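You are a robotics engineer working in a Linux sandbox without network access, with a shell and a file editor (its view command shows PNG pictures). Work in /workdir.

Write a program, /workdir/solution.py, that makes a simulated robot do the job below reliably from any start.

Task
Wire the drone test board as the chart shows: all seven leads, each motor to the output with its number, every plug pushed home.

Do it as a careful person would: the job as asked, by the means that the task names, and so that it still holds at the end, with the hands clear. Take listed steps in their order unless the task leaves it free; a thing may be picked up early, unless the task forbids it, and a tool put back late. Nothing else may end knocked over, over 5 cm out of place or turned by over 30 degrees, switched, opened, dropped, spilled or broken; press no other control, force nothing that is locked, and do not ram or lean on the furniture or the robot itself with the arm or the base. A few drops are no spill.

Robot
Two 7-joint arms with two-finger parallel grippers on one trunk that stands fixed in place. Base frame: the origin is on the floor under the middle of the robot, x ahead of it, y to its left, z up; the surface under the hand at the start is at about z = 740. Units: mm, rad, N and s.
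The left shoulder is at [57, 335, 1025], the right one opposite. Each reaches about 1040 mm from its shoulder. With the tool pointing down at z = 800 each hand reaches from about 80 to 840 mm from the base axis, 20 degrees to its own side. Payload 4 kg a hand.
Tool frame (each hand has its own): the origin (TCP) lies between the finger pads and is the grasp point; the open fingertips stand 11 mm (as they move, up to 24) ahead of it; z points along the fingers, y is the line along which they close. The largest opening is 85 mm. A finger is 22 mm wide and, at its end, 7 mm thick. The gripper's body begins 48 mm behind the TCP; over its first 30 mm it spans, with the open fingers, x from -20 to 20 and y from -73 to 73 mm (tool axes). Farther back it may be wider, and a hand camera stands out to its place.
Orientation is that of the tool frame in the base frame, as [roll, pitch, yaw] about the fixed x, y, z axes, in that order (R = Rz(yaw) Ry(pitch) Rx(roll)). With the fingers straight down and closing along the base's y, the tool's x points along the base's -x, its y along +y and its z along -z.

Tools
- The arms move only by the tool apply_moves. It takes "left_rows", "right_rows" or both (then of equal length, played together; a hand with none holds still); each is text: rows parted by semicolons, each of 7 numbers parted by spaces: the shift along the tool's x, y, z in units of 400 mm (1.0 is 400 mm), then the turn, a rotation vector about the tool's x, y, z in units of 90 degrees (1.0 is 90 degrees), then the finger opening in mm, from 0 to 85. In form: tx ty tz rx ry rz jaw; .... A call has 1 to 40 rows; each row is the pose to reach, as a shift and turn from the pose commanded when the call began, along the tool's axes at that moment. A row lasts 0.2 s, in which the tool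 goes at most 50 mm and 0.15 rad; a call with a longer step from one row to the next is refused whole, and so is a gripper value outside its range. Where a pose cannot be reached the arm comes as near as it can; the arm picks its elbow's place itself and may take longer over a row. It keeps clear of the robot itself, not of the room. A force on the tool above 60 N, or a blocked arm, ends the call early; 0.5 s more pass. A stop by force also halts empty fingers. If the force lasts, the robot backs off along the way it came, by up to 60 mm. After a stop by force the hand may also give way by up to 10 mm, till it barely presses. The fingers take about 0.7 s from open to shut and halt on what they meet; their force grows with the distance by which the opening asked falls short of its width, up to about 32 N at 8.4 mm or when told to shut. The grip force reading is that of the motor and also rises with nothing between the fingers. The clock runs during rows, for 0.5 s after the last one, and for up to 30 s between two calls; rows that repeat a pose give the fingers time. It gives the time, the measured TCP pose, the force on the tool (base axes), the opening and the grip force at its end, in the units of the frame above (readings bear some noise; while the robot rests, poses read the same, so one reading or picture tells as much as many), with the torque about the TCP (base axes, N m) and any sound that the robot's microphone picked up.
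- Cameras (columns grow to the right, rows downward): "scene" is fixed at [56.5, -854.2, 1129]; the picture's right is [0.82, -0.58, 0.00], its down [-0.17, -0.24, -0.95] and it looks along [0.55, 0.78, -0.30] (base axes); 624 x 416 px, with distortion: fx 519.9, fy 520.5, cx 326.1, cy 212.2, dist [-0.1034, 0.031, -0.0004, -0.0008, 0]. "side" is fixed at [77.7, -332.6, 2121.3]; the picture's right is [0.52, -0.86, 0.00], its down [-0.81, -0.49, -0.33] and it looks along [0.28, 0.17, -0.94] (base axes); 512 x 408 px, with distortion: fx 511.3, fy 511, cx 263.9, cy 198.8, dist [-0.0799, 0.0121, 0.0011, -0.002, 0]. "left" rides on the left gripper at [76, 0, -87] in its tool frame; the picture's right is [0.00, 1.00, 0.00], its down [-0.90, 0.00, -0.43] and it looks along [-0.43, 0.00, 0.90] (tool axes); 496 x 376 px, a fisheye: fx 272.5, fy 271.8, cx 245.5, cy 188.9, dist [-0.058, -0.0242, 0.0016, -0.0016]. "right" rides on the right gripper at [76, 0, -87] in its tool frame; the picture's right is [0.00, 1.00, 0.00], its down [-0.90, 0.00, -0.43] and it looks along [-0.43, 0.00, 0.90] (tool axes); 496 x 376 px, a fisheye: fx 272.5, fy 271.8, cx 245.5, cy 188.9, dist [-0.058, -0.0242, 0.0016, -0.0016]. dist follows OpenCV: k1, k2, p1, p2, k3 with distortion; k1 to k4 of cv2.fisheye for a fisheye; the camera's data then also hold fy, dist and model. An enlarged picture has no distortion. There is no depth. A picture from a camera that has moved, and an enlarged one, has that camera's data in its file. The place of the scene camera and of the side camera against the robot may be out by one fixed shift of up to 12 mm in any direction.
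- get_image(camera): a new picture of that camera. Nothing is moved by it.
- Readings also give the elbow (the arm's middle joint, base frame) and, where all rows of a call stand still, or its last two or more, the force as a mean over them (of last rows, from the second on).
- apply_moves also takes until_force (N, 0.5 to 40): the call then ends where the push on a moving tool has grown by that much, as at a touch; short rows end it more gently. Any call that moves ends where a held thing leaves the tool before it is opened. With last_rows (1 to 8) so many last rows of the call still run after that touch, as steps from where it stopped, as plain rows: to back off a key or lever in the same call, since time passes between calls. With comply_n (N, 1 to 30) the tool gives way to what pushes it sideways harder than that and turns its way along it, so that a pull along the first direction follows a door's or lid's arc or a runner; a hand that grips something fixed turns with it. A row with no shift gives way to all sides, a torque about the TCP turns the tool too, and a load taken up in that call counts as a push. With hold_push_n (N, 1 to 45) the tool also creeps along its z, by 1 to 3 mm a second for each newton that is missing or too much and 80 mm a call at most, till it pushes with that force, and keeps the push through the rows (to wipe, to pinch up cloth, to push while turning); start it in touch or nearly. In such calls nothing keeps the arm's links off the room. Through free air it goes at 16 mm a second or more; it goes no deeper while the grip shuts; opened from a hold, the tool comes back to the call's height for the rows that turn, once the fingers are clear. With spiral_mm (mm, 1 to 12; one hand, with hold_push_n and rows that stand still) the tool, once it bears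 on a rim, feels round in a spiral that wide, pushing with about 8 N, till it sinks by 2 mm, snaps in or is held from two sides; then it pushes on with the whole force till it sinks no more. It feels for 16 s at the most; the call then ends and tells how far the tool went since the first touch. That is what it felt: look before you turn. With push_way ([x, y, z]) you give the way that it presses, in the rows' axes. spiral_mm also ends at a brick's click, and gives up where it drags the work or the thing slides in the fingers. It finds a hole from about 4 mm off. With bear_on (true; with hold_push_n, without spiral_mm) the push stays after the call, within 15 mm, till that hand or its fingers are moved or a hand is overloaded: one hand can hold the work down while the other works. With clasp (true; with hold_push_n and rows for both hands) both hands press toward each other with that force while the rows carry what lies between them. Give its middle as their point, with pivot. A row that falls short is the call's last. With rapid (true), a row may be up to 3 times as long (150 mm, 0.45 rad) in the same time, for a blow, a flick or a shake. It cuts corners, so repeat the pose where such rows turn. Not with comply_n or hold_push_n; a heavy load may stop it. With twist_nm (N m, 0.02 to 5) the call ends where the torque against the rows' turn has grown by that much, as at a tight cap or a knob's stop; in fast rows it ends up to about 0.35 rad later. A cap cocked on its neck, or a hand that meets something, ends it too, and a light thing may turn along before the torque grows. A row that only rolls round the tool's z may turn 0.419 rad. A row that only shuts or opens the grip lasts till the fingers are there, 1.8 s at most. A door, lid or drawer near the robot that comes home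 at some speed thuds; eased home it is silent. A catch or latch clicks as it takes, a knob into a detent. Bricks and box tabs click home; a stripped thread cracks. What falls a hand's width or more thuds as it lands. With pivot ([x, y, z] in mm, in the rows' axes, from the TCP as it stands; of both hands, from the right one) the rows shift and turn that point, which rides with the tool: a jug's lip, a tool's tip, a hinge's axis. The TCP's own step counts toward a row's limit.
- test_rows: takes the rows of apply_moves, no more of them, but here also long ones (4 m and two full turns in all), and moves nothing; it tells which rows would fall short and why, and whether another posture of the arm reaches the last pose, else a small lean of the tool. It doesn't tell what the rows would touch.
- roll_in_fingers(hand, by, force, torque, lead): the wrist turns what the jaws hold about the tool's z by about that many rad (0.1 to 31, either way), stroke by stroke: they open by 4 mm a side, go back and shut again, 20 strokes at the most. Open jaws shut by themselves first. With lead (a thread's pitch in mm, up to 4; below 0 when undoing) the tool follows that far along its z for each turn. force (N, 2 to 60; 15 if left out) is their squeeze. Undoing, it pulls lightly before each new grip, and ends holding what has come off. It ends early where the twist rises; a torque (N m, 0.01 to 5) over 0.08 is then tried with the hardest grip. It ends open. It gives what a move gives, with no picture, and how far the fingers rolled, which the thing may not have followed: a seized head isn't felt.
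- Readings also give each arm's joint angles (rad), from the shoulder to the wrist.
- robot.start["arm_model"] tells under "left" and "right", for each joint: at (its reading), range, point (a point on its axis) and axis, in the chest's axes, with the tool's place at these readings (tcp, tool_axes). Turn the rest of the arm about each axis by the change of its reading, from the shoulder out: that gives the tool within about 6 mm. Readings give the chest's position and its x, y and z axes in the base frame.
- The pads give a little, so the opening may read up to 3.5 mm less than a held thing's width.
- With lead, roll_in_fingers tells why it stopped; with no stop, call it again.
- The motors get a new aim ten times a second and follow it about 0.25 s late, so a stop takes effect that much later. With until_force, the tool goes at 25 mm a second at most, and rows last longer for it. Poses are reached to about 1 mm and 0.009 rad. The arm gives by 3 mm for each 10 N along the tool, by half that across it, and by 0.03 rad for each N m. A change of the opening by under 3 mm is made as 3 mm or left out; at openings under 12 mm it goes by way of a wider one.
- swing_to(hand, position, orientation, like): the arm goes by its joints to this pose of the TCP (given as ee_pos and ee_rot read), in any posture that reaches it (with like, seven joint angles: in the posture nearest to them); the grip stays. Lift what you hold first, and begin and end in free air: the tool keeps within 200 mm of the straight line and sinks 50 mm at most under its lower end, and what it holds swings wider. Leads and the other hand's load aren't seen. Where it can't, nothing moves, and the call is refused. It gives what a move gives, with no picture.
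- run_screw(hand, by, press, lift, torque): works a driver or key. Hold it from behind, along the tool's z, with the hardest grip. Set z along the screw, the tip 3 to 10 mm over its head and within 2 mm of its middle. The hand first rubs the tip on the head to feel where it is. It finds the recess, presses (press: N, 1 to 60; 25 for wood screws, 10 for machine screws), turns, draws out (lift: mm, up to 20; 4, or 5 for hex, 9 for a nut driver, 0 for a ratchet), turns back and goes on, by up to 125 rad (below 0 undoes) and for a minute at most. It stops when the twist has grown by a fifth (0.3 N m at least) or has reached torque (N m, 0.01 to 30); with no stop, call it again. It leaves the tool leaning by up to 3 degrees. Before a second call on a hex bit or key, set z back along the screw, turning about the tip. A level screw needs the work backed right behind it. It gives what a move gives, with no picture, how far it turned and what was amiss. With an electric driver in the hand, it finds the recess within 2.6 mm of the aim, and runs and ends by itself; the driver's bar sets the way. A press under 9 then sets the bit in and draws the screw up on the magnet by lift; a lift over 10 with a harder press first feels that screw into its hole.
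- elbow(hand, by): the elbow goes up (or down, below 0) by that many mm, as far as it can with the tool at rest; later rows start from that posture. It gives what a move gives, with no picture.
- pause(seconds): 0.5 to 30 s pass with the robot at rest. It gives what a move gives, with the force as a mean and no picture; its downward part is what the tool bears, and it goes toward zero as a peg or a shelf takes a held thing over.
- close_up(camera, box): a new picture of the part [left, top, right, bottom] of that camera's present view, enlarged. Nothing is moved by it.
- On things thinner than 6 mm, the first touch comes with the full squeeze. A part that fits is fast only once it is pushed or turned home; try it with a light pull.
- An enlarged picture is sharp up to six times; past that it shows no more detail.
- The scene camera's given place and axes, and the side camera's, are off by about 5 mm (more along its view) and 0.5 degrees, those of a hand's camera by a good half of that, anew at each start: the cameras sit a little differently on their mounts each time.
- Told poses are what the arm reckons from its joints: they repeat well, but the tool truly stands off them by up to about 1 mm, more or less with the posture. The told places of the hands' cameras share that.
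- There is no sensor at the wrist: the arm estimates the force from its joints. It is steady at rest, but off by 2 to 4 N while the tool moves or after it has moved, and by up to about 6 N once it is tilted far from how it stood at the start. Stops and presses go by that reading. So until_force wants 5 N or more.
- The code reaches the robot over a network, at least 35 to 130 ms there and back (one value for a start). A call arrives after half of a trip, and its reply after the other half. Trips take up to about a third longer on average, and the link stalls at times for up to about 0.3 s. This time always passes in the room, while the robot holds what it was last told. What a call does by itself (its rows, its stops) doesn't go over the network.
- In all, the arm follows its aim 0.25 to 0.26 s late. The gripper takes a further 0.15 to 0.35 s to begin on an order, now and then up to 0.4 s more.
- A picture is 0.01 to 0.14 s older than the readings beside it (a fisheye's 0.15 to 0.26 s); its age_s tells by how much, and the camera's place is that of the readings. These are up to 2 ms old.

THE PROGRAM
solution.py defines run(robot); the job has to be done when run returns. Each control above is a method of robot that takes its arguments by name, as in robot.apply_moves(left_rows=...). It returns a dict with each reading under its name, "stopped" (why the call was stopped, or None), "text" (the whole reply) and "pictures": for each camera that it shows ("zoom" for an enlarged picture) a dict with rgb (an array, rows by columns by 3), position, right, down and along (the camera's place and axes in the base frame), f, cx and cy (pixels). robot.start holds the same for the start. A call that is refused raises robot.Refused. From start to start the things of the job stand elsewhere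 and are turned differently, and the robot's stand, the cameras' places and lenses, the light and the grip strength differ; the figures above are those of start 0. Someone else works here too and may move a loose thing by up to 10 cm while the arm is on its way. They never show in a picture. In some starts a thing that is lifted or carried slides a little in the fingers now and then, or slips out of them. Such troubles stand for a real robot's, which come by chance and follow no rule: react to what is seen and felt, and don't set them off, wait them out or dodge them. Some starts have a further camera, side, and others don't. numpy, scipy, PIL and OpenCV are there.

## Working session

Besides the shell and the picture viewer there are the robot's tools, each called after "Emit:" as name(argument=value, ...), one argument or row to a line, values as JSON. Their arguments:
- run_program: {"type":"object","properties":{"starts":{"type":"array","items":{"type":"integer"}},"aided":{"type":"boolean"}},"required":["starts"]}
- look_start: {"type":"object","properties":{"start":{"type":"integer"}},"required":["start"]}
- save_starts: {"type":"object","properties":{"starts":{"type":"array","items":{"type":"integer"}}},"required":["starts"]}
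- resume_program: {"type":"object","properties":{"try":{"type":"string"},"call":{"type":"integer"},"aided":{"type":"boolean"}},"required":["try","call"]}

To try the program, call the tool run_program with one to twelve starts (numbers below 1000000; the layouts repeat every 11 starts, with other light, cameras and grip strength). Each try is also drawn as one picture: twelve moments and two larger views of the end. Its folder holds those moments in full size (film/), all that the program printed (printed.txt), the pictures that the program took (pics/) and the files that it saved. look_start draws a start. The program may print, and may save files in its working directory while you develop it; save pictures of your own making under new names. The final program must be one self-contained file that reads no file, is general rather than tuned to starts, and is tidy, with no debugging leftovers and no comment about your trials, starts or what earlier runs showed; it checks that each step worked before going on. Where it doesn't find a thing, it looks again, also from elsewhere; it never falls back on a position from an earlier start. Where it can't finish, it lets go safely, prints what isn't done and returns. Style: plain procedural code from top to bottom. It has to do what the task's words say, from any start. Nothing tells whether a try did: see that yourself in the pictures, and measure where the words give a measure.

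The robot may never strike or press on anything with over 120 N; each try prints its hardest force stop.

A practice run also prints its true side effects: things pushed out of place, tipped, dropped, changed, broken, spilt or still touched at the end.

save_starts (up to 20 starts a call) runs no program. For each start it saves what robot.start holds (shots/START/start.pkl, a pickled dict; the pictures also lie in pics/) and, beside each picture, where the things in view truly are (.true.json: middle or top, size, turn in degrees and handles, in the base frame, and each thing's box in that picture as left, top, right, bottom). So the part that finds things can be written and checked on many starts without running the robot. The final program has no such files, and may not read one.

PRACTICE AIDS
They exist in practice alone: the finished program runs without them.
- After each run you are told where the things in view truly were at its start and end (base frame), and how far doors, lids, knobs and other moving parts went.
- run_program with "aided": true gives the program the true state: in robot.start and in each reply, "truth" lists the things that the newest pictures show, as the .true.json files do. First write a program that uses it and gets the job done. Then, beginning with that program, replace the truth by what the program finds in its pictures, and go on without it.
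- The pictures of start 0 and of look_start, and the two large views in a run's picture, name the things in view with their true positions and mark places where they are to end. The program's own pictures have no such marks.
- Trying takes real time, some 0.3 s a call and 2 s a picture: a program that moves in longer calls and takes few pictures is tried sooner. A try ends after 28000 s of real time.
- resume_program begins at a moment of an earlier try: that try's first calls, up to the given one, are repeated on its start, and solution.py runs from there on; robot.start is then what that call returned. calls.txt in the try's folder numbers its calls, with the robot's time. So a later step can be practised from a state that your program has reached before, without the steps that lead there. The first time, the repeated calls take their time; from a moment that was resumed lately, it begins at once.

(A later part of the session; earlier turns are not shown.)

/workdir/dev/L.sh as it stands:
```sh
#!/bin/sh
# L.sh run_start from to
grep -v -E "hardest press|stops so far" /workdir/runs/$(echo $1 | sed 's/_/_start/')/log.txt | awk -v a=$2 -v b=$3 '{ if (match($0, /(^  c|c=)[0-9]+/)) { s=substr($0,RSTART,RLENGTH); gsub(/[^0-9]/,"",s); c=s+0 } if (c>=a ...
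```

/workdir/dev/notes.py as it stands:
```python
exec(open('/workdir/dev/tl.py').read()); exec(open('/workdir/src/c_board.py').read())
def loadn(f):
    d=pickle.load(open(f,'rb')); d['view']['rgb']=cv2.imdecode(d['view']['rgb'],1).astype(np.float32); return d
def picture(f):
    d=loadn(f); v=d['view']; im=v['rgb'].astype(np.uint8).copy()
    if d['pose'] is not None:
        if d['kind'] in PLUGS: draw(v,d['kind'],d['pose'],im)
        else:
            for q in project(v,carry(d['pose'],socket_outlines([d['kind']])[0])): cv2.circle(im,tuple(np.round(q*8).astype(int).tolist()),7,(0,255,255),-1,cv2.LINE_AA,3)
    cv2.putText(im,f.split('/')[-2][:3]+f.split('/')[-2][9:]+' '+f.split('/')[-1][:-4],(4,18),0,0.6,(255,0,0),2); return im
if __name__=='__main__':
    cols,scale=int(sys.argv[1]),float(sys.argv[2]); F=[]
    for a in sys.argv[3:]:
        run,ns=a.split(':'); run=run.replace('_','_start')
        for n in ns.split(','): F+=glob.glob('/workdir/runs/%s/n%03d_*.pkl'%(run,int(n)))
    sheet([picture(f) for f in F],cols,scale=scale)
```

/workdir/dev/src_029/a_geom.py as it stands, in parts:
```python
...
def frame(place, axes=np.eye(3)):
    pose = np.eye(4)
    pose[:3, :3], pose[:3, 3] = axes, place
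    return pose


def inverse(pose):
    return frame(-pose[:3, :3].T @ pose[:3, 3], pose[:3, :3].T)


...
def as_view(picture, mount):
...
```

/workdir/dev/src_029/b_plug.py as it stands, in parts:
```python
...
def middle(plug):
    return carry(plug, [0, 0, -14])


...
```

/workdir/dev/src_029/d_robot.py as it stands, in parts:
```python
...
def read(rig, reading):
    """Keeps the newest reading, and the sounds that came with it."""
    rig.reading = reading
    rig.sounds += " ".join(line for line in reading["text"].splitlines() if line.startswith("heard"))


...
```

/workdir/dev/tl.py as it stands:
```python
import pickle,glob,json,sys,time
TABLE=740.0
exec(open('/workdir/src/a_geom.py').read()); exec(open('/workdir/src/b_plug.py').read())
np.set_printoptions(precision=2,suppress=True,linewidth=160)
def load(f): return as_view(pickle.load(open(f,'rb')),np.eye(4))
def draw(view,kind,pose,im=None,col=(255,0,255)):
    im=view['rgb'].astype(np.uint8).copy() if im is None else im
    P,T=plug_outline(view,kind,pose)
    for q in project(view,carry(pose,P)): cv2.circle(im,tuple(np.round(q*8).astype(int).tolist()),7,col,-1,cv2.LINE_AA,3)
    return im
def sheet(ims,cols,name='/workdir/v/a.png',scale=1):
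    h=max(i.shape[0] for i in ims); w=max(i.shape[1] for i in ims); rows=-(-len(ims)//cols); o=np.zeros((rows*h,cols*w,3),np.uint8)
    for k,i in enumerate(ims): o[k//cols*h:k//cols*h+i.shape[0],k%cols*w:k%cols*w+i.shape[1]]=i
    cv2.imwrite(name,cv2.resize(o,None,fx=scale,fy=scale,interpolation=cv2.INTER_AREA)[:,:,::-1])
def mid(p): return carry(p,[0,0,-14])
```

View /workdir/runs/036_start119/film.png

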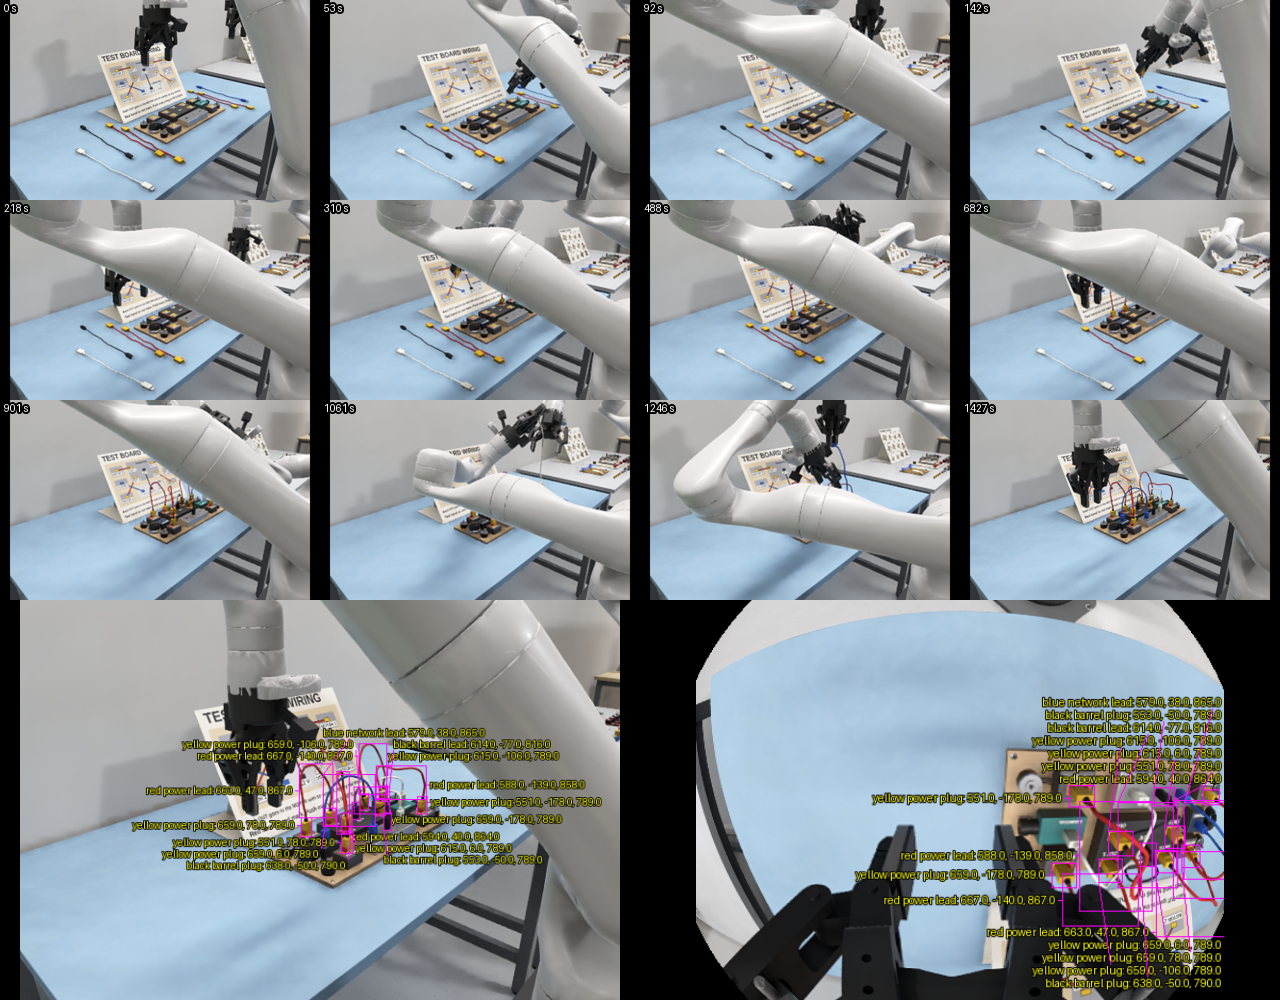

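```bash
cd /workdir; dev/L.sh 036_119 455 552 175 | grep -v "^ c" | grep -v ">>"; echo; dev/L.sh 036_120 20 215 175 | grep -v "^ c" | grep -v -E ">>|survey|wide|room"
```

```text
n109 t=842.4 c=456 lying white at [407.4 354.1 744.9] axis [-0.99 -0.12 0. ] yaw 7 merits=[1.24 1.24 1.24 0.5 0.49 0.46] edge=False band=-0.0
t=842.4 c=456 room crowded=0.0 shift=(0, 0)
n110 t=866.5 c=466 hanging white across at [468.5 -11.5 816.7] axis [-0.18 -0.38 -0.91] yaw -259 swing=0.0 score=0.47
n111 t=872.4 c=469 wide None merit=0.2 place=[469.38 -20.23 824.55]
n112 t=872.4 c=470 second white across at [469.9 -17.9 822.6] axis [0.01 0.03 -1. ] yaw -251 share=0.86
t=872.4 c=470 pose away=-18.82 ahead=1.23 aside=1.1
n113 t=879.0 c=474 closer white across at [470. -17.7 822.4] axis [0.01 0.02 -1. ] yaw -251 share=0.9
n114 t=882.8 c=477 held white across at [471.6 -20.2 823.9] axis [0.02 0.03 -1. ] yaw -251 share=0.8 moved=[-0.1 -0.5 -2.6 0.2 -0. -0. ] grip=[-0.3 -0.5 -3.1 0.2 0.1 -0. ]
n115 t=901.0 c=485 hanging white at [442.3 17.6 896.6] axis [0. 0. -1.] yaw -104 swing=0.0 score=0.77
n116 t=906.6 c=488 wide None merit=0.21 place=[447.45 38.67 914.05]
n117 t=906.6 c=489 second white at [447.6 37.8 913.3] axis [-0.01 0.05 -1. ] yaw -72 share=0.93
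t=906.6 c=489 pose away=17.81 ahead=-2.73 aside=-0.18
n118 t=911.4 c=492 closer white at [447.8 38.2 913.3] axis [-0.01 0.05 -1. ] yaw -73 share=0.91
n119 t=914.9 c=495 held white at [447.5 38. 912.4] axis [-0.02 0.05 -1. ] yaw -73 share=0.88 moved=[0.1 -0.2 1.3 0.2 0.1 -0. ] grip=[0.2 -0.2 1.6 0.2 0.1 -0. ]
n120 t=928.5 c=500 held white at [509.7 87.9 992.9] axis [-0. -0.01 -1. ] yaw -0 share=0.86 moved=[0.2 0. 0. -0.1 0.1 0. ] grip=[0.3 -0.2 1.6 0.2 0.2 0. ]
n121 t=928.5 c=501 held white across at [511.4 -90. 995.4] axis [0. 0. -1.] yaw 90 share=0.77 moved=[-0.1 0.1 0.1 0.1 -0. -0. ] grip=[-0.4 -0.4 -3. 0.3 0.1 -0. ]
n122 t=936.6 c=506 held white at [553.3 -96.4 811.4] axis [-0. -0.01 -1. ] yaw 0 share=0.75 moved=[0.1 -0. -0.2 0. 0.1 0. ] grip=[0.5 -0.2 1.4 0.2 0.3 0. ]
n123 t=936.6 c=506 socket USB share=1.0 off=[-0.18 0.41 0.15]
t=938.6 c=507 above tip=[-0.24 -0.23 1.6 ]
t=939.6 c=508 push tip=[0.18 -0.32 -2.91] force=[-3.5 0.4 8.4] tilt=[-0.08 0.43 -0.07]
t=940.6 c=509 push tip=[-0. -0.2 -4.32] force=[-1.8 0.5 10.9] tilt=[-0.37 0.31 -0.07]
t=941.6 c=510 push tip=[0.18 -0.14 -5.51] force=[-3.4 1.7 16.2] tilt=[0.11 0.2 0.24]
t=942.6 c=511 push tip=[0.2 -0.34 -9.62] force=[-1.1 1.1 16.4] tilt=[0.17 0.31 0.28]
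t=943.6 c=512 eased tip=[0.2 -0.26 -9.66] force=[-0.7 0. 0.6] grip=35.5
t=949.6 c=515 seated USB 
n124 t=953.5 c=518 held white across at [608.5 -180.8 809.4] axis [-0. 0. -1.] yaw -270 share=0.72 moved=[0. 0. 0.3 -0.3 0. 0. ] grip=[-0.4 -0.4 -2.8 -0.1 0.1 0. ]
n125 t=953.5 c=518 socket CAMERA share=1.0 off=[0.35 -0.26 -0.42]
t=955.4 c=519 above tip=[-0.54 -0.14 2.43]
t=956.5 c=520 push tip=[-0.39 0.14 -1.33] force=[-4.2 -0.5 11.7] tilt=[-0.24 -0.13 0.14]
t=970.7 c=521 spiral tip=[-0.43 -0.02 -2.29] force=[-1.5 0.7 -0.7]
t=971.7 c=522 push tip=[-0.37 -0.1 -2.22] force=[-2.6 -0.9 7.2] tilt=[-0.28 2.83 0.4 ]
t=972.7 c=523 push tip=[-0.59 -0.03 -2.35] force=[-4.8 -2.1 13.9] tilt=[-0.31 1.82 0.45]
t=973.7 c=524 push tip=[-0.58 -0.14 -5.76] force=[-3.2 -2.2 16.1] tilt=[-0.25 0.94 -0.1 ]
t=974.7 c=525 eased tip=[-0.58 -0.1 -5.75] force=[-1.4 -0.6 0.9] grip=36.1
t=977.9 c=526 TROUBLE something keeps the plug 3 mm off CAMERA grip={'left': None, 'right': 'good'} stuck=0
n126 t=987.0 c=533 held white across at [607.4 -180.6 809.9] axis [0. -0. -1.] yaw -270 share=0.71 moved=[0. 0. -0. 0.2 0. -0. ] grip=[-0.4 -0.4 -2.8 0.1 0.1 -0. ]
n127 t=987.0 c=533 socket CAMERA share=1.0 off=[0.38 -0.29 -0.42]
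t=989.0 c=534 above tip=[-0.51 -0. 2.78]
t=990.0 c=535 push tip=[-0.45 0.17 -1.6 ] force=[-4.3 -2.9 11.4] tilt=[-0.28 -0.13 -0.01]
t=1006.8 c=536 spiral tip=[-0.7 -0.1 -3.57] force=[-0.3 -2.2 8.4]
t=1007.8 c=537 push tip=[-0.5 -0.14 -5.63] force=[-0.4 -3. 11.8] tilt=[-2.21 3.11 0.52]
t=1008.8 c=538 eased tip=[-0.55 -0.12 -5.65] force=[0.3 -2.3 7.8] grip=36.2
t=1012.0 c=539 TROUBLE something keeps the plug 3 mm off CAMERA grip={'left': None, 'right': 'good'} stuck=1
n128 t=1036.3 c=552 held white at [553.6 -96.3 839.6] axis [-0. -0. -1.] yaw 0 share=0.94 moved=[0.1 0.1 0.7 0.1 0. 0. ] grip=[-0.4 -0.3 0.8 0.2 0. -0.4]

t=53.5 c=20 board board=[605.4 -50.8 775.9 0. 0. -0.2] left=[2.4 -0.3 0.7 -0.1 0.2 0.2] right=[1.1 3.4 1.4 0.3 0. -0. ]
n003 t=59.3 c=26 lying red at [495.4 -371.4 744. ] axis [-0.94 -0.33 0.06] yaw 19 merits=[0.98 0.98 0.98 0.28 0.41 0.49] edge=False band=-0.96
t=65.8 c=30 TROUBLE stopped in row 6 (right hand): the held thing left the tool; the commanded pose is now the measured one grip={'left': None, 'right': 'flat'} stuck=0
n006 t=79.3 c=41 lying red at [417.5 164.3 745. ] axis [-0.99 -0.14 0.07] yaw 8 merits=[0.97 0.98 0.97 0.27 0.33 0.41] edge=False band=-1.03
n007 t=103.2 c=51 hanging red at [438.6 -5.5 816.6] axis [0.18 -0.74 -0.64] yaw -256 swing=0.0 score=0.64
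n009 t=108.6 c=55 second red at [443.7 -25. 832.7] axis [-0. -0.02 -1. ] yaw -269 share=0.85
t=108.6 c=55 pose away=-0.55 ahead=-0.91 aside=-0.06
n010 t=113.2 c=58 closer red at [443.7 -25.3 832.9] axis [0. -0.01 -1. ] yaw -270 share=0.87
n011 t=116.6 c=61 held red at [442.9 -26.9 833.6] axis [-0. -0.01 -1. ] yaw -270 share=0.84 moved=[-0.1 -0.9 -0.6 -0.3 -0. 0.1] grip=[0.5 -0.9 -0.3 -0.3 0.1 0.1]
n012 t=133.5 c=69 hanging red at [439.2 11.5 896.7] axis [0. 0.42 -0.91] yaw -103 swing=0.0 score=0.46
n014 t=137.5 c=72 second red at [445.3 29.9 913.2] axis [0.02 0.09 -1. ] yaw -95 share=0.8
t=137.5 c=72 pose away=-4.99 ahead=-5.25 aside=-0.92
n015 t=142.6 c=75 closer red at [445. 30.7 913.9] axis [0.02 0.08 -1. ] yaw -95 share=0.83
n016 t=145.9 c=78 held red at [445. 30.3 914.2] axis [0.04 0.08 -1. ] yaw -94 share=0.87 moved=[-0. 0.4 -0.4 -0.6 -0. -0. ] grip=[0.2 0.4 0.4 -0.6 -0.1 -0. ]
t=155.8 c=81 TROUBLE stopped in row 15 (left hand): the held thing left the tool; the commanded pose is now the measured one grip={'left': 'good', 'right': 'good'} stuck=0
n017 t=186.9 c=94 hanging red at [483.2 37.5 896.7] axis [0. 0.77 -0.64] yaw -99 swing=0.0 score=0.46
n019 t=192.1 c=98 second red at [485. 63.3 922.6] axis [0.02 -0.12 -0.99] yaw -82 share=0.73
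t=192.1 c=98 pose away=8.26 ahead=7.16 aside=-0.35
n020 t=200.2 c=101 closer red at [485.3 63.3 922.3] axis [0.03 -0.12 -0.99] yaw -81 share=0.78
n021 t=203.6 c=104 held red at [485.1 63. 922.3] axis [0.03 -0.12 -0.99] yaw -81 share=0.87 moved=[0. 0.3 0.4 0.2 -0. 0. ] grip=[0.3 0.3 0.2 0.2 -0.2 0. ]
n022 t=215.4 c=109 held red at [509.3 88.1 993.1] axis [0. -0. -1.] yaw 0 share=0.94 moved=[0.1 -0. -0. -0.1 0.1 0. ] grip=[0.4 0.3 0.1 0.1 -0.1 0. ]
n023 t=218.1 c=111 held red at [508.7 -88.9 993.3] axis [-0. 0.01 -1. ] yaw -0 share=0.52 moved=[-0. 0. 0.5 -0.3 -0. -0. ] grip=[0.4 -0.9 0.3 -0.6 0.1 0. ]
n024 t=223.8 c=115 held red at [659.6 -106.5 812.3] axis [-0. 0. -1.] yaw -0 share=0.87 moved=[-0. 0. 0. -0.1 -0. 0. ] grip=[0.4 0.3 0.2 0. -0.2 0.1]
n025 t=223.8 c=115 socket OUT 1 share=0.88 off=[0.92 -0.11 1.03]
t=225.5 c=116 above tip=[-0.26 -0.16 1.63]
t=226.4 c=117 push tip=[-0.18 -0.5 -2.26] force=[-1.6 0.9 9.5] tilt=[-0.29 0.12 -0.27]
t=241.8 c=118 spiral tip=[-0.1 0.06 -4.94] force=[1. -0.4 1.2]
t=242.7 c=119 push tip=[-0.13 -0.13 -5.37] force=[-2. 4.2 8.2] tilt=[0.53 3.39 -0.14]
t=243.7 c=120 push tip=[-0.07 0.19 -5.3 ] force=[-1.8 3.2 12.6] tilt=[-0.04 2.47 -0.24]
t=244.6 c=121 push tip=[-0.1 0.01 -5.71] force=[-2.8 1.2 15.6] tilt=[0.2 1.56 -0.19]
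t=245.6 c=122 push tip=[-0.22 -0.11 -6.1 ] force=[-4.8 3.1 21.9] tilt=[0.3 0.64 -0.13]
t=246.5 c=123 push tip=[0.02 -0.25 -6.83] force=[-4. 3.6 24.2] tilt=[0.21 0.75 -0.19]
t=247.4 c=124 push tip=[0.08 -0.18 -11.13] force=[-1.6 3.8 25.7] tilt=[0.21 0.52 0.1 ]
t=248.4 c=125 eased tip=[0.08 -0.14 -11.13] force=[1.3 1.1 3.7] grip=34.2
t=254.2 c=128 seated OUT 1 
n026 t=257.9 c=131 held red at [658.6 -179.3 810.3] axis [-0.01 0.01 -1. ] yaw 0 share=0.41 moved=[-0. -0. -0. -0.3 -0. -0. ] grip=[0.4 -0.9 0.3 -0.9 0.1 -0. ]
n027 t=257.9 c=131 socket MOTOR 1 share=0.97 off=[0.53 0.44 0.33]
t=259.6 c=132 above tip=[-0.04 0.04 1.81]
t=260.5 c=133 push tip=[0.02 0.05 1.31] force=[-5.2 -2.9 14.5] tilt=[0.1 -0.25 -0.16]
t=277.3 c=134 spiral tip=[-6.45 0.11 -0.77] force=[-2.9 -9.6 7.5]
t=278.2 c=135 push tip=[-6.43 0.01 -0.79] force=[-4.6 -10.1 15.4] tilt=[0.86 1.36 0.74]
t=279.1 c=136 push tip=[-6.49 -0.01 -1.26] force=[-1.7 -6.7 19.6] tilt=[0.38 1.36 0.2 ]
t=280.1 c=137 push tip=[-6.38 0.01 -1.7 ] force=[-4.3 -6.2 25.1] tilt=[-0.15 0.84 0.09]
t=281.0 c=138 push tip=[-6.1 -0.05 -1.89] force=[-4.6 -6. 31.2] tilt=[-0.29 0.55 -0.06]
t=282.0 c=139 push tip=[-6. -0.09 -1.96] force=[-3.3 -5.4 37.8] tilt=[-0.34 0.67 -0.15]
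t=282.9 c=140 push tip=[-6.28 -0.19 -3.23] force=[-3.8 -3.8 42.7] tilt=[-0.39 0.95 -0.35]
t=283.8 c=141 eased tip=[-6.19 -0.11 -3.2 ] force=[-1.6 -9.7 8.1] grip=34.0
t=285.4 c=142 TROUBLE the right hand ended 9 mm and 2 degrees short of its goal grip={'left': None, 'right': 'good'} stuck=0
n028 t=293.3 c=148 held red at [658.6 -178.1 812.7] axis [-0.01 -0.01 -1. ] yaw -0 share=0.34 moved=[-0. 0. -1.3 0.4 -0. -0. ] grip=[0.4 -0.9 -1. -0.5 0. -0. ]
n029 t=293.3 c=148 socket MOTOR 1 share=1.0 off=[0.64 0.22 0.48]
t=295.1 c=149 above tip=[0.46 -0.2 1.7 ]
t=296.1 c=150 push tip=[0.7 -0.38 0.96] force=[-3.5 -1. 13.8] tilt=[0.12 0.15 -0.27]
t=312.8 c=151 spiral tip=[-6.27 0.61 -0.94] force=[1.4 0.7 6.4]
t=313.8 c=152 push tip=[-6.29 0.45 -1.22] force=[-1.1 -0.3 14.3] tilt=[-0.02 1.47 0.45]
t=314.7 c=153 push tip=[-6.18 0.19 -1.75] force=[-2.8 0.2 20. ] tilt=[0.12 0.84 0.2 ]
t=315.7 c=154 push tip=[-6.07 0.21 -2.09] force=[-3.6 -0.6 26.5] tilt=[0.07 0.55 0.1 ]
t=316.6 c=155 push tip=[-6.15 0.25 -2.17] force=[-5.3 -2.3 32.8] tilt=[-0.22 0.27 -0.08]
t=317.6 c=156 push tip=[-6.02 0.08 -2.23] force=[-6.1 -2.5 40.2] tilt=[-0.12 0.44 -0.14]
t=318.5 c=157 eased tip=[-6.02 0.06 -2.23] force=[1.3 1. 9.3] grip=33.8
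n030 t=320.1 c=159 held red at [656.8 -179.5 804.1] axis [-0.01 -0. -1. ] yaw -0 share=0.42 moved=[0. 0.3 1.8 -0. -0. -0. ] grip=[0.4 -0.6 0.7 -0.6 0. -0.1]
n031 t=320.1 c=159 socket MOTOR 1 share=0.95 off=[0.65 0.36 0.45]
t=321.5 c=160 above tip=[-0.42 -0.08 2. ]
t=322.5 c=161 push tip=[-0.41 -0.26 -0.28] force=[-5.3 -2.8 12.9] tilt=[-0.14 -0.03 -0.38]
t=339.2 c=162 spiral tip=[-6.07 0.48 -3.29] force=[-0.4 -2. 7.6]
t=340.1 c=163 push tip=[-6.13 0.57 -3.42] force=[-3.2 -2.6 14.2] tilt=[-0.13 1.46 0.14]
t=341.1 c=164 push tip=[-6.1 0.35 -3.46] force=[-3.2 -2.8 20.5] tilt=[0.32 0.94 0.09]
t=342.0 c=165 push tip=[-6.22 0.35 -3.56] force=[-5.7 -3.8 27. ] tilt=[0.07 0.43 -0.04]
t=343.0 c=166 push tip=[-6.2 0.44 -3.67] force=[-5.5 -3.3 32.7] tilt=[0.07 0.54 0.07]
t=343.9 c=167 push tip=[-6.03 0.3 -4.13] force=[-6.6 -2.2 39.6] tilt=[-0.19 0.43 -0.06]
t=344.9 c=168 eased tip=[-6.03 0.4 -4.13] force=[-1.4 -2.5 8.7] grip=33.3
n032 t=346.4 c=170 held red at [658.5 -178.4 808.9] axis [-0.01 0. -1. ] yaw -0 share=0.42 moved=[-0. -0.4 -1.7 -0.2 -0. -0. ] grip=[0.4 -1. -1. -0.7 0. -0.1]
n033 t=346.4 c=170 socket MOTOR 1 share=0.97 off=[0.63 0.46 0.33]
t=348.0 c=171 above tip=[0.56 0.35 1.25]
t=349.0 c=172 push tip=[0.92 0.13 0.86] force=[-3.4 0.1 13.6] tilt=[0. -0.11 -0.07]
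t=365.7 c=173 spiral tip=[-6.08 0.47 -1.28] force=[-1.2 -6.9 6.6]
t=366.7 c=174 push tip=[-5.99 0.5 -1.23] force=[-2.6 -5.7 11.6] tilt=[0.87 0.75 0.52]
t=367.7 c=175 push tip=[-5.97 0.31 -1.51] force=[-3.4 -5. 19.4] tilt=[0.41 0.57 0.35]
t=368.6 c=176 push tip=[-5.8 0.23 -2.02] force=[-3.8 -4.8 23.4] tilt=[-0.1 0.74 -0.08]
t=369.6 c=177 push tip=[-5.87 0.23 -2.31] force=[-5.4 -4.2 30.2] tilt=[-0.1 0.69 -0.19]
t=370.5 c=178 push tip=[-5.76 0.19 -2.61] force=[-4.6 -3.6 35.7] tilt=[-0. 0.74 0.05]
t=371.5 c=179 push tip=[-5.67 -0.01 -2.99] force=[-3.5 -3.8 41.2] tilt=[-0.19 0.74 -0.14]
t=372.5 c=180 eased tip=[-5.73 0.04 -2.99] force=[0.1 -5.8 6.5] grip=33.3
t=374.1 c=181 TROUBLE the plug did not snap into MOTOR 1 grip={'left': None, 'right': 'poor'} stuck=1
n034 t=396.3 c=194 held red at [660.1 -106.3 840.4] axis [0.01 -0.01 -1. ] yaw -0 share=0.79 moved=[-0.2 0.3 0.2 0.2 -0.1 0.1] grip=[-0.4 0.2 0.1 0.6 0.1 0.1]
n035 t=419.4 c=202 hanging red at [481.4 -18.5 923.2] axis [-0.51 -0.57 -0.64] yaw -185 swing=0.0 score=0.4
n037 t=425.0 c=206 second red at [480.4 -59. 947.7] axis [-0.4 -0.48 -0.78] yaw -181 share=0.87
t=425.0 c=206 pose away=-89.28 ahead=19.66 aside=-31.58
```

```bash
cd /workdir; python3 dev/notes.py 4 0.62 036_120:11,23,26,30 036_119:113,114,124,122; grep "board=" runs/036_start*/log.txt | cut -d: -f1,2 | sed 's/runs.036_//; s/.log.txt.*board=/ /' | cut -c1-170
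```

```text
start110 [605.5 -50.2 776.5   0.    0.   -0. ] left=[ 0.2  0.3  6.2  0.1 -0.3  0. ] right=[ 1.2  1.2 -0.7 -0.1  0.1  0.2]
start111 [604.3 -49.7 776.1   0.    0.   -0.1] left=[ 0.3  0.3 -1.2  0.2  0.  -0.1] right=[ 1.4  0.9  0.4  0.  -0.4 -0.3]
start112 [604.9 -49.7 776.    0.    0.   -0.2] left=[ 4.5  1.3  1.  -0.1 -0.3 -0. ] right=[-1.8  0.4  1.8 -0.1 -0.1 -0.1]
start113 [605.6 -49.7 777.1   0.    0.    0. ] left=[-0.1  0.6  5.1 -0.2  0.  -0.1] right=[ 0.7  1.2  1.2 -0.2 -0.3 -0.1]
start114 [605.5 -49.6 776.2   0.    0.   -0.1] left=[-0.9 -0.4  1.6  0.2 -0.2  0.1] right=[ 0.9  3.9  0.5  0.1 -0.3 -0.2]
start115 [605.8 -49.4 776.4   0.    0.   -0.2] left=[ 1.   2.   1.6  0.2 -0.1 -0. ] right=[ 0.1 -1.3 -3.2 -0.2  0.2 -0. ]
start116 [604.7 -49.3 776.5   0.    0.    0. ] left=[-2.1 -1.3  1.2 -0.1  0.   0.1] right=[ 1.2  2.5 -0.3  0.4  0.   0.2]
start117 [605.9 -49.1 775.5   0.    0.   -0.1] left=[ 2.9 -3.1 -1.6  0.3 -0.1  0.2] right=[-2.2  1.5 -2.2 -0.1 -0.3 -0.1]
start118 [604.8 -50.8 776.4   0.    0.   -0. ] left=[ 0.2  1.6 -0.4 -0.1 -0.1  0.1] right=[-0.5  2.6 -0.9 -0.1 -0.  -0. ]
start119 [605.1 -50.3 776.    0.    0.    0.2] left=[ 1.5  1.4  4.7 -0.3  0.   0.1] right=[ 1.7  2.5  3.   0.  -0.2  0.1]
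start120 [605.4 -50.8 775.9   0.    0.   -0.2] left=[ 2.4 -0.3  0.7 -0.1  0.2  0.2] right=[ 1.1  3.4  1.4  0.3  0.  -0. ]
```

View /workdir/v/a.png

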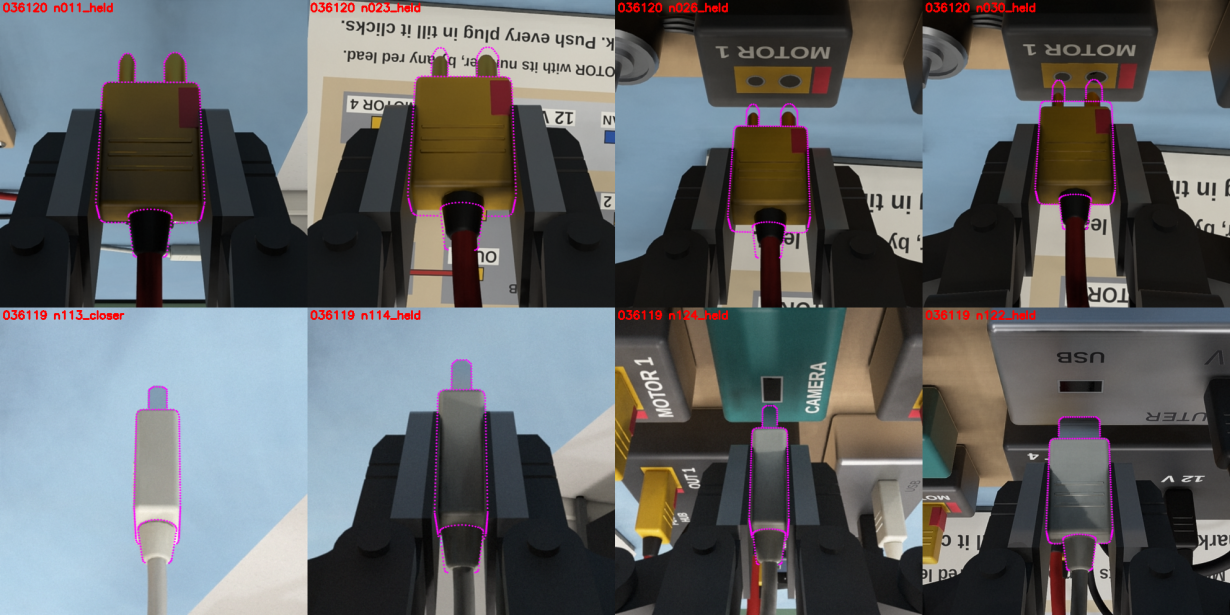

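```bash
cd /workdir; cat > dev/at.py <<'EOF'
import sys, glob, pickle, re
exec("".join(open(f).read() for f in sorted(glob.glob('/workdir/src/[a-c]_*.py'))))
np.set_printoptions(precision=2, suppress=True)
for n in (45,46,50,51,113,114,118,119,124):
    f=glob.glob('/workdir/runs/036_start119/n%03d_*.pkl'%n)[0]
    d=pickle.load(open(f,'rb')); v=d['view']
    print(n, [ (h, (v['told']@inverse(d['seat'][h]))[:3,3]) for h in ('right','left')][int(n in (118,119))], v['middle'], v['focal'], middle(d['pose']))
EOF
python3 dev/at.py; grep -E "^  c(204|206|207|225|227|228|473|475|476|491|493|494|517) " runs/036_start119/log.txt | cut -c1-120; grep -E " held " runs/036_start119/log.txt | cut -c1-200 | sed 's/ axis.*share/ share/' | head -40
```

```text
45 ('right', array([448.56, -23.81, 876.59])) [247.3 293.6] [1194.1 1194.1] [444.43  15.18 817.61]
46 ('right', array([445.09,   5.35, 832.6 ])) [257.2 100.6] [922.5 922.5] [445.28  12.76 819.45]
50 ('right', array([460.92, -21.32, 888.07])) [259.2 289.4] [1206.2 1206.2] [465.65  10.1  825.01]
51 ('right', array([464.64,   2.92, 840.87])) [257.2 102.5] [922.5 922.5] [466.31   8.01 826.73]
113 ('right', array([482.29, -56.64, 884.14])) [254.2 298.6] [1203.2 1203.2] [470.02 -17.7  822.42]
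114 ('right', array([473.4 , -27.58, 836.7 ])) [256.9  93.4] [919.8 919.8] [471.63 -20.23 823.94]
118 ('left', array([438.01,  68.73, 978.  ])) [263.9 284.6] [1204.7 1204.7] [447.77  38.23 913.29]
119 ('left', array([445.88,  43.66, 930.31])) [261.1  83.6] [930.6 930.6] [447.53  37.98 912.36]
124 ('right', array([ 608.14, -188.17,  822.66])) [255.2 166.1] [688.5 688.5] [ 608.55 -180.83  809.45]
  c204 t=402.1 apply  r [447.5 -21.2 877.5] q=[ 1.9 -1.8 -1.1  0.1] sw=91 F=[-2.1, -1.0, -0.5] w=59.8
  c206 t=404.1 apply  r [444.    7.7 833.5] q=[ 1.9 -1.7 -1.   0. ] sw=89 F=[-0.9, -0.6, -0.6] w=59.8
  c207 t=406.0 apply  r [444.1   7.5 833.7] q=[ 1.9 -1.7 -1.   0. ] sw=89 F=[-0.9, -0.6, -0.6] w=12.9
  c225 t=446.1 apply  r [460.2 -18.8 888.9] q=[ 1.9 -1.8 -1.1  0. ] sw=84 F=[-0.4, 0.3, -0.1] w=59.8
  c227 t=448.1 apply  r [464.1   5.3 841.7] q=[ 1.9 -1.7 -1.1 -0.1] sw=82 F=[-2.7, 0.0, -0.7] w=59.8
  c228 t=449.7 apply  r [464.1   5.3 841.9] q=[ 1.9 -1.7 -1.1 -0.1] sw=82 F=[-2.7, 0.1, -0.6] w=12.9
  c473 t=879.0 apply  r [480.9 -54.  885.3] q=[ 1.7 -2.  -1.3  0.6] sw=99 F=[-1.5, 2.1, 0.2] w=59.8
  c475 t=881.0 apply  r [471.9 -25.  837.8] q=[ 1.7 -1.9 -1.2  0.6] sw=98 F=[-0.6, -0.5, 0.1] w=59.8
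  c476 t=882.8 apply  r [472.  -25.1 838. ] q=[ 1.7 -1.9 -1.2  0.6] sw=98 F=[-0.5, -0.5, 0.1] w=10.1
  c491 t=911.4 apply  l [437.6  69.3 977.8] q=[ 2.  -2.  -1.1 -0.3] sw=80 F=[1.0, -0.1, 1.2] w=60.5
  c493 t=913.3 apply  l [445.7  44.  929.9] q=[ 2.  -1.9 -1.  -0.3] sw=77 F=[0.2, 1.2, 1.6] w=60.5
  c494 t=914.9 apply  l [445.7  44.1 930.1] q=[ 2.  -1.9 -1.  -0.3] sw=77 F=[0.2, 1.1, 1.5] w=16.8
  c517 t=953.5 apply  r [ 607.6 -185.5  823.5] q=[ 1.4 -2.  -1.2  0.8] sw=90 F=[-1.2, -0.5, -0.3] w=10.1
n008 t=100.8 c=48 held red at [443.3  23.2 832.3] share=0.89 moved=[ 0.2 -0.2  0.7  0.2  0.1  0. ] grip=[ 0.4 -0.2  1.   0.2  0.2  0. ]
n013 t=131.7 c=66 held red at [447.3 -35.2 916.2] share=0.66 moved=[-0.  -0.5 -2.5  0.4  0.   0. ] grip=[ 0.3 -0.5 -2.5  0.4 -0.2  0.1]
n014 t=144.5 c=71 held red at [510.1  88.2 992.8] share=0.94 moved=[ 0.1  0.1  0.2 -0.4  0.1  0. ] grip=[ 0.5 -0.1  1.1 -0.3  0.3  0.1]
n015 t=146.6 c=73 held red at [509.1 -87.5 995.1] share=0.86 moved=[-0.2  0.   0.5  0.1 -0.1  0. ] grip=[ 0.1 -0.5 -2.   0.5 -0.3  0.1]
n016 t=152.7 c=77 held red at [ 659.3 -105.7  810.8] share=0.88 moved=[-0.  -0.   0.9  0.2 -0.   0. ] grip=[ 0.5 -0.1  2.  -0.1  0.3  0.1]
     >> stopped in row 3 (left hand): it sank and bears again, or is held from two sides; the commanded pose is now the measured one
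n018 t=187.5 c=94 held red at [ 658.8 -178.1  809.7] share=0.72 moved=[-0.1  0.   0.2 -0.2 -0.   0. ] grip=[ 0.1 -0.5 -1.8  0.3 -0.3  0.1]
n027 t=261.3 c=130 held red at [443.4  21.3 829.3] share=0.88 moved=[ 0.2 -0.2  0.9 -0.1  0.1 -0. ] grip=[ 0.5 -0.2  1.3 -0.1  0.1 -0. ]
n032 t=292.8 c=148 held red at [447.7 -34.4 916.4] share=0.64 moved=[-0.  -0.5 -2.5  0.2 -0.   0. ] grip=[-0.4 -0.5 -2.4  0.2 -0.1  0. ]
n033 t=305.9 c=153 held red at [509.3  87.6 993.1] share=0.93 moved=[ 0.2  0.1  0.1 -0.4  0.1  0. ] grip=[ 0.7 -0.1  1.4 -0.4  0.2  0. ]
n034 t=308.0 c=155 held red at [510.2 -88.6 994.7] share=0.78 moved=[-0.2  0.   0.5  0.1 -0.1  0. ] grip=[-0.6 -0.5 -1.9  0.4 -0.2  0.1]
n035 t=313.7 c=159 held red at [658.6   6.2 811.5] share=0.69 moved=[-0.1  0.1 -0.2 -0.  -0.1  0. ] grip=[-0.7 -0.4 -2.1  0.3 -0.2  0.1]
n037 t=347.5 c=172 held red at [658.4  77.5 811.6] share=0.83 moved=[ 0.1 -0.1 -0.   0.3  0.   0. ] grip=[ 0.8 -0.1  1.4 -0.2  0.2  0. ]
n046 t=406.0 c=208 held black at [445.3  12.8 819.4] share=0.71 moved=[-0.1 -0.5 -2.7  0.3 -0.  -0. ] grip=[ 0.1 -0.5 -2.6  0.3  0.2 -0. ]
n051 t=449.7 c=229 held black at [466.3   8.  826.7] share=0.74 moved=[-0.1 -0.5 -2.5  0.4 -0.   0. ] grip=[ 0.4 -0.5 -2.3  0.4 -0.3  0. ]
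n059 t=506.9 c=257 held black at [445.9  30.4 922. ] share=0.85 moved=[-0.  -0.1  0.2 -0.4 -0.  -0. ] grip=[ 0.7 -0.1  0.2 -0.4  0.  -0. ]
n060 t=520.2 c=262 held black at [509.6  87.6 994. ] share=0.85 moved=[ 0.  -0.1  0.1  0.3 -0.   0. ] grip=[ 0.7 -0.2  0.3 -0.1  0.  -0. ]
n061 t=522.9 c=264 held black at [509.3 -88.7 994.3] share=0.8 moved=[-0.  -0.   0.6  0.1  0.   0. ] grip=[ 0.4 -0.5 -1.8  0.5 -0.2  0. ]
n062 t=528.4 c=268 held black at [637.6 -49.9 810.8] share=0.85 moved=[-0.   0.1  0.  -0.2  0.  -0. ] grip=[ 0.3 -0.5 -1.8  0.3 -0.2  0. ]
n064 t=544.0 c=279 held black at [553.6 -50.5 812. ] share=0.85 moved=[-0.   0.  -0.2  0.1  0.  -0. ] grip=[ 0.7 -0.1  0.1 -0.   0.  -0. ]
n073 t=600.3 c=313 held red at [446.6 -28.2 827.7] share=0.73 moved=[-0.1 -0.5 -2.5  0.5 -0.   0. ] grip=[-0.4 -0.5 -1.4  0.5  0.1  0. ]
n078 t=630.4 c=330 held red at [443.9  30.8 912. ] share=0.57 moved=[ 0.1 -0.2  1.8 -0.2  0.  -0.1] grip=[ 0.  -0.2  1.9 -0.2 -0.1 -0.1]
n079 t=642.4 c=335 held red at [510.6  87.6 991.4] share=0.71 moved=[ 0.1  0.   0.2 -0.2  0.  -0. ] grip=[ 0.1 -0.2  2.1 -0.3 -0.1 -0.1]
n080 t=645.2 c=337 held red at [510.8 -87.7 993. ] share=0.79 moved=[-0.1 -0.   0.3  0.1 -0.1  0. ] grip=[-0.6 -0.6 -1.   0.5  0.1  0.1]
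n081 t=651.1 c=341 held red at [ 615.3 -105.7  812.3] share=0.75 moved=[ 0.1 -0.  -0.1  0.2  0.  -0. ] grip=[ 0.2 -0.2  1.9 -0.2 -0.1 -0.1]
n083 t=670.0 c=355 held red at [ 551.8 -177.7  810.9] share=0.78 moved=[-0.1  0.1  0.1  0.  -0.   0. ] grip=[-0.6 -0.5 -0.9  0.6  0.   0.1]
     >> stopped in row 3 (right hand): it sank and bears again, or is held from two sides; the commanded pose is now the measured one
n095 t=747.5 c=398 held red at [445.6 -28.9 827.6] share=0.72 moved=[-0.1 -0.5 -2.3  0.4 -0.   0. ] grip=[-0.4 -0.5 -2.1  0.4 -0.2  0. ]
n100 t=778.1 c=415 held red at [442.5  30.9 912.6] share=0.65 moved=[ 0.1 -0.3  1.3  0.2  0.1 -0. ] grip=[-0.4 -0.3  1.5  0.2 -0.  -0. ]
n101 t=790.2 c=420 held red at [510.3  88.  992.8] share=0.77 moved=[ 0.1  0.   0.1 -0.   0.1 -0. ] grip=[-0.3 -0.2  1.6  0.1  0.  -0.1]
n102 t=793.0 c=422 held red at [510.2 -87.5 994.3] share=0.79 moved=[-0.2 -0.   0.5  0.1 -0.1  0. ] grip=[-0.6 -0.6 -1.6  0.5 -0.3  0.1]
n103 t=798.6 c=426 held red at [615.1   5.7 811.1] share=0.65 moved=[-0.1  0.1 -0.1  0.2 -0.   0. ] grip=[-0.7 -0.5 -1.8  0.7 -0.3  0.1]
     >> stopped in row 3 (right hand): it sank and bears again, or is held from two sides; the commanded pose is now the measured one
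n105 t=823.3 c=441 held red at [551.3  77.8 813.1] share=0.76 moved=[ 0.1 -0.  -0.6  0.2  0.   0. ] grip=[-0.2 -0.3  1.   0.3  0.1 -0. ]
n114 t=882.8 c=477 held white across at [471.6 -20.2 823.9] share=0.8 moved=[-0.1 -0.5 -2.6  0.2 -0.  -0. ] grip=[-0.3 -0.5 -3.1  0.2  0.1 -0. ]
n119 t=914.9 c=495 held white at [447.5  38.  912.4] share=0.88 moved=[ 0.1 -0.2  1.3  0.2  0.1 -0. ] grip=[ 0.2 -0.2  1.6  0.2  0.1 -0. ]
n120 t=928.5 c=500 held white at [509.7  87.9 992.9] share=0.86 moved=[ 0.2  0.   0.  -0.1  0.1  0. ] grip=[ 0.3 -0.2  1.6  0.2  0.2  0. ]
n121 t=928.5 c=501 held white across at [511.4 -90.  995.4] share=0.77 moved=[-0.1  0.1  0.1  0.1 -0.  -0. ] grip=[-0.4 -0.4 -3.   0.3  0.1 -0. ]
n122 t=936.6 c=506 held white at [553.3 -96.4 811.4] share=0.75 moved=[ 0.1 -0.  -0.2  0.   0.1  0. ] grip=[ 0.5 -0.2  1.4  0.2  0.3  0. ]
n124 t=953.5 c=518 held white across at [ 608.5 -180.8  809.4] share=0.72 moved=[ 0.   0.   0.3 -0.3  0.   0. ] grip=[-0.4 -0.4 -2.8 -0.1  0.1  0. ]
```

```bash
cd /workdir; cat > dev/at.py <<'EOF'
import sys, glob, pickle, re
exec("".join(open(f).read() for f in sorted(glob.glob('/workdir/src/[a-c]_*.py'))))
np.set_printoptions(precision=2, suppress=True)
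for run in sorted(glob.glob('/workdir/runs/036*')+glob.glob('/workdir/runs/029*')+glob.glob('/workdir/runs/035*')):
    f=sorted(glob.glob(run+'/n0*.pkl'))[0]
    d=pickle.load(open(f,'rb'))
    print(run[-12:], *[(d['seat'][h][:3,3], d['seat'][h][:3,2]) for h in ('left','right')])
for f in sorted(glob.glob('/workdir/shots/*/start.pkl'))[:8]:
    s=pickle.load(open(f,'rb'))
    out=[]
    for h in ('left','right'):
        T=frame(s[h+'_ee_pos'],Rotation.from_euler('xyz',s[h+'_ee_rot']).as_matrix())
        S=inverse(T)@as_view(s['pictures'][h],np.eye(4))['told']; out+=[S[:3,3],S[:3,2]*100]
    print(f[-14:],*out)
EOF
python3 dev/at.py; head -8 runs/036_start119/calls.txt; head -5 runs/036_start119/log.txt | cut -c1-200
```

```text
s/029_start0 (array([ 76.5 ,   0.17, -86.7 ]), array([-0.43,  0.  ,  0.9 ])) (array([ 76.8 ,  -1.48, -86.1 ]), array([-0.43,  0.  ,  0.9 ]))
/029_start10 (array([ 76.4 ,   0.22, -86.9 ]), array([-0.43, -0.  ,  0.9 ])) (array([ 76.2,  -1.6, -86.3]), array([-0.43,  0.  ,  0.9 ]))
s/029_start2 (array([ 76.4,   0.1, -86.7]), array([-0.43,  0.  ,  0.9 ])) (array([ 77.1 ,  -0.37, -86.2 ]), array([-0.43,  0.  ,  0.9 ]))
s/029_start4 (array([ 76.  ,  -0.07, -86.9 ]), array([-0.43, -0.  ,  0.9 ])) (array([ 77.5 ,   0.72, -85.9 ]), array([-0.43, -0.  ,  0.9 ]))
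s/029_start5 (array([ 76.63,  -0.01, -87.45]), array([-0.43, -0.  ,  0.9 ])) (array([ 76.1 ,  -1.21, -86.1 ]), array([-0.43,  0.  ,  0.9 ]))
s/029_start6 (array([ 76.33,  -0.28, -87.05]), array([-0.43,  0.  ,  0.9 ])) (array([ 74.93,   0.69, -86.15]), array([-0.43, -0.  ,  0.9 ]))
s/029_start8 (array([ 76.  ,   0.18, -87.4 ]), array([-0.43,  0.  ,  0.9 ])) (array([ 77.6 ,   0.37, -86.3 ]), array([-0.43,  0.  ,  0.9 ]))
s/029_start9 (array([ 76.53,  -0.24, -86.85]), array([-0.43, -0.  ,  0.9 ])) (array([ 75.23,   0.57, -86.25]), array([-0.43, -0.  ,  0.9 ]))
/035_start10 (array([ 76.36,   0.19, -87.07]), array([-0.43,  0.  ,  0.9 ])) (array([ 75.97,  -0.92, -86.28]), array([-0.43, -0.  ,  0.9 ]))
036_start110 (array([ 76.5,  -0.4, -87.1]), array([-0.43, -0.  ,  0.9 ])) (array([ 74.63,  -0.58, -86.45]), array([-0.43, -0.  ,  0.9 ]))
036_start111 (array([ 76.13,   0.43, -87.25]), array([-0.43,  0.  ,  0.9 ])) (array([ 78.03,   0.19, -86.36]), array([-0.43,  0.  ,  0.9 ]))
036_start112 (array([ 75.93,  -0.2 , -87.15]), array([-0.43, -0.  ,  0.9 ])) (array([ 76.4 ,   1.61, -86.2 ]), array([-0.43, -0.  ,  0.9 ]))
036_start113 (array([ 76.33,  -0.37, -87.25]), array([-0.43,  0.  ,  0.9 ])) (array([ 74.9,   0.3, -85.8]), array([-0.43, -0.  ,  0.9 ]))
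036_start114 (array([ 76.5,  -0.4, -87.3]), array([-0.43,  0.  ,  0.9 ])) (array([ 75.53,  -0.21, -85.85]), array([-0.43,  0.  ,  0.9 ]))
036_start115 (array([ 76.2 ,  -0.53, -87.3 ]), array([-0.43, -0.  ,  0.9 ])) (array([ 74.8 ,  -0.02, -86.2 ]), array([-0.43, -0.  ,  0.9 ]))
036_start116 (array([ 76.  ,  -0.12, -87.1 ]), array([-0.43, -0.  ,  0.9 ])) (array([ 77.33,   1.29, -86.16]), array([-0.43, -0.  ,  0.9 ]))
036_start117 (array([ 76.05,  -0.4 , -87.11]), array([-0.43,  0.  ,  0.9 ])) (array([ 75.4 ,   0.86, -86.  ]), array([-0.43,  0.  ,  0.9 ]))
036_start118 (array([ 76.5 ,   0.38, -87.1 ]), array([-0.43, -0.  ,  0.9 ])) (array([ 76.1 ,  -1.29, -86.1 ]), array([-0.43, -0.  ,  0.9 ]))
036_start119 (array([ 76.67,  -0.41, -86.95]), array([-0.43,  0.  ,  0.9 ])) (array([ 74.6 ,  -0.69, -86.1 ]), array([-0.43,  0.  ,  0.9 ]))
036_start120 (array([ 76.6 ,   0.19, -87.2 ]), array([-0.43,  0.  ,  0.9 ])) (array([ 76.6 ,  -1.43, -86.1 ]), array([-0.43,  0.  ,  0.9 ]))
ts/0/start.pkl [ 76.5    0.27 -86.7 ] [-43.13   0.14  90.22] [ 76.8   -1.28 -86.1 ] [-43.08   0.07  90.25]
ts/1/start.pkl [ 76.13   0.13 -86.95] [-43.02   0.1   90.27] [ 77.6   -0.43 -86.2 ] [-43.08   0.26  90.25]
s/10/start.pkl [ 76.4    0.12 -86.9 ] [-43.08  -0.14  90.25] [ 76.2  -1.6 -86.3] [-43.1    0.07  90.24]
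ts/2/start.pkl [ 76.5   0.1 -86.7] [-43.04   0.15  90.26] [ 77.    -0.47 -86.2 ] [-43.05   0.08  90.26]
ts/3/start.pkl [ 76.6  -0.4 -87.3] [-43.13   0.09  90.22] [ 75.43  -0.72 -86.05] [-43.01  -0.02  90.28]
ts/4/start.pkl [ 76.1   -0.07 -86.8 ] [-43.06  -0.08  90.25] [ 77.6    0.82 -86.  ] [-43.06  -0.08  90.25]
ts/5/start.pkl [ 76.83   0.29 -87.35] [-43.    -0.02  90.28] [ 76.1   -0.91 -86.2 ] [-43.06   0.1   90.25]
ts/6/start.pkl [ 76.33  -0.38 -87.15] [-43.06  -0.02  90.25] [ 75.03   0.79 -86.25] [-43.02  -0.08  90.27]
1 0.1 s get_image
2 0.2 s get_image
3 11.8 s swing_to
4 14.1 s apply_moves
5 26.0 s swing_to
6 28.2 s apply_moves
7 28.3 s get_image
8 32.0 s apply_moves
  c3 t=11.8 swing {'hand': 'left', 'position': [450, 280, 950]} l [450.2 280.4 950.2] q=[ 1.8 -2.2 -1.5 -1.1] sw=68 F=[1.6, 0.3, 0.3] w=85.0
  refused swing_to it found no way there; nothing moved
  c5 t=14.1 apply  r [ 449.9 -280.4  949.9] q=[1.8 0.2 1.  2.8] sw=13 F=[-1.4, -1.3, 0.0] w=85.0
  c6 t=26.0 swing {'hand': 'right', 'position': [500, -330, 1000]} r [ 500.3 -330.4 1000.1] q=[ 1.6 -2.2 -1.7 -0.9] sw=71 F=[0.7, 0.2, -1.0] w=85.0
  c7 t=28.2 apply  r [ 520.1 -119.4 1009. ] q=[ 1.3 -2.2 -1.7 -1.1] sw=67 F=[-0.4, -0.5, 0.9] w=85.0
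```

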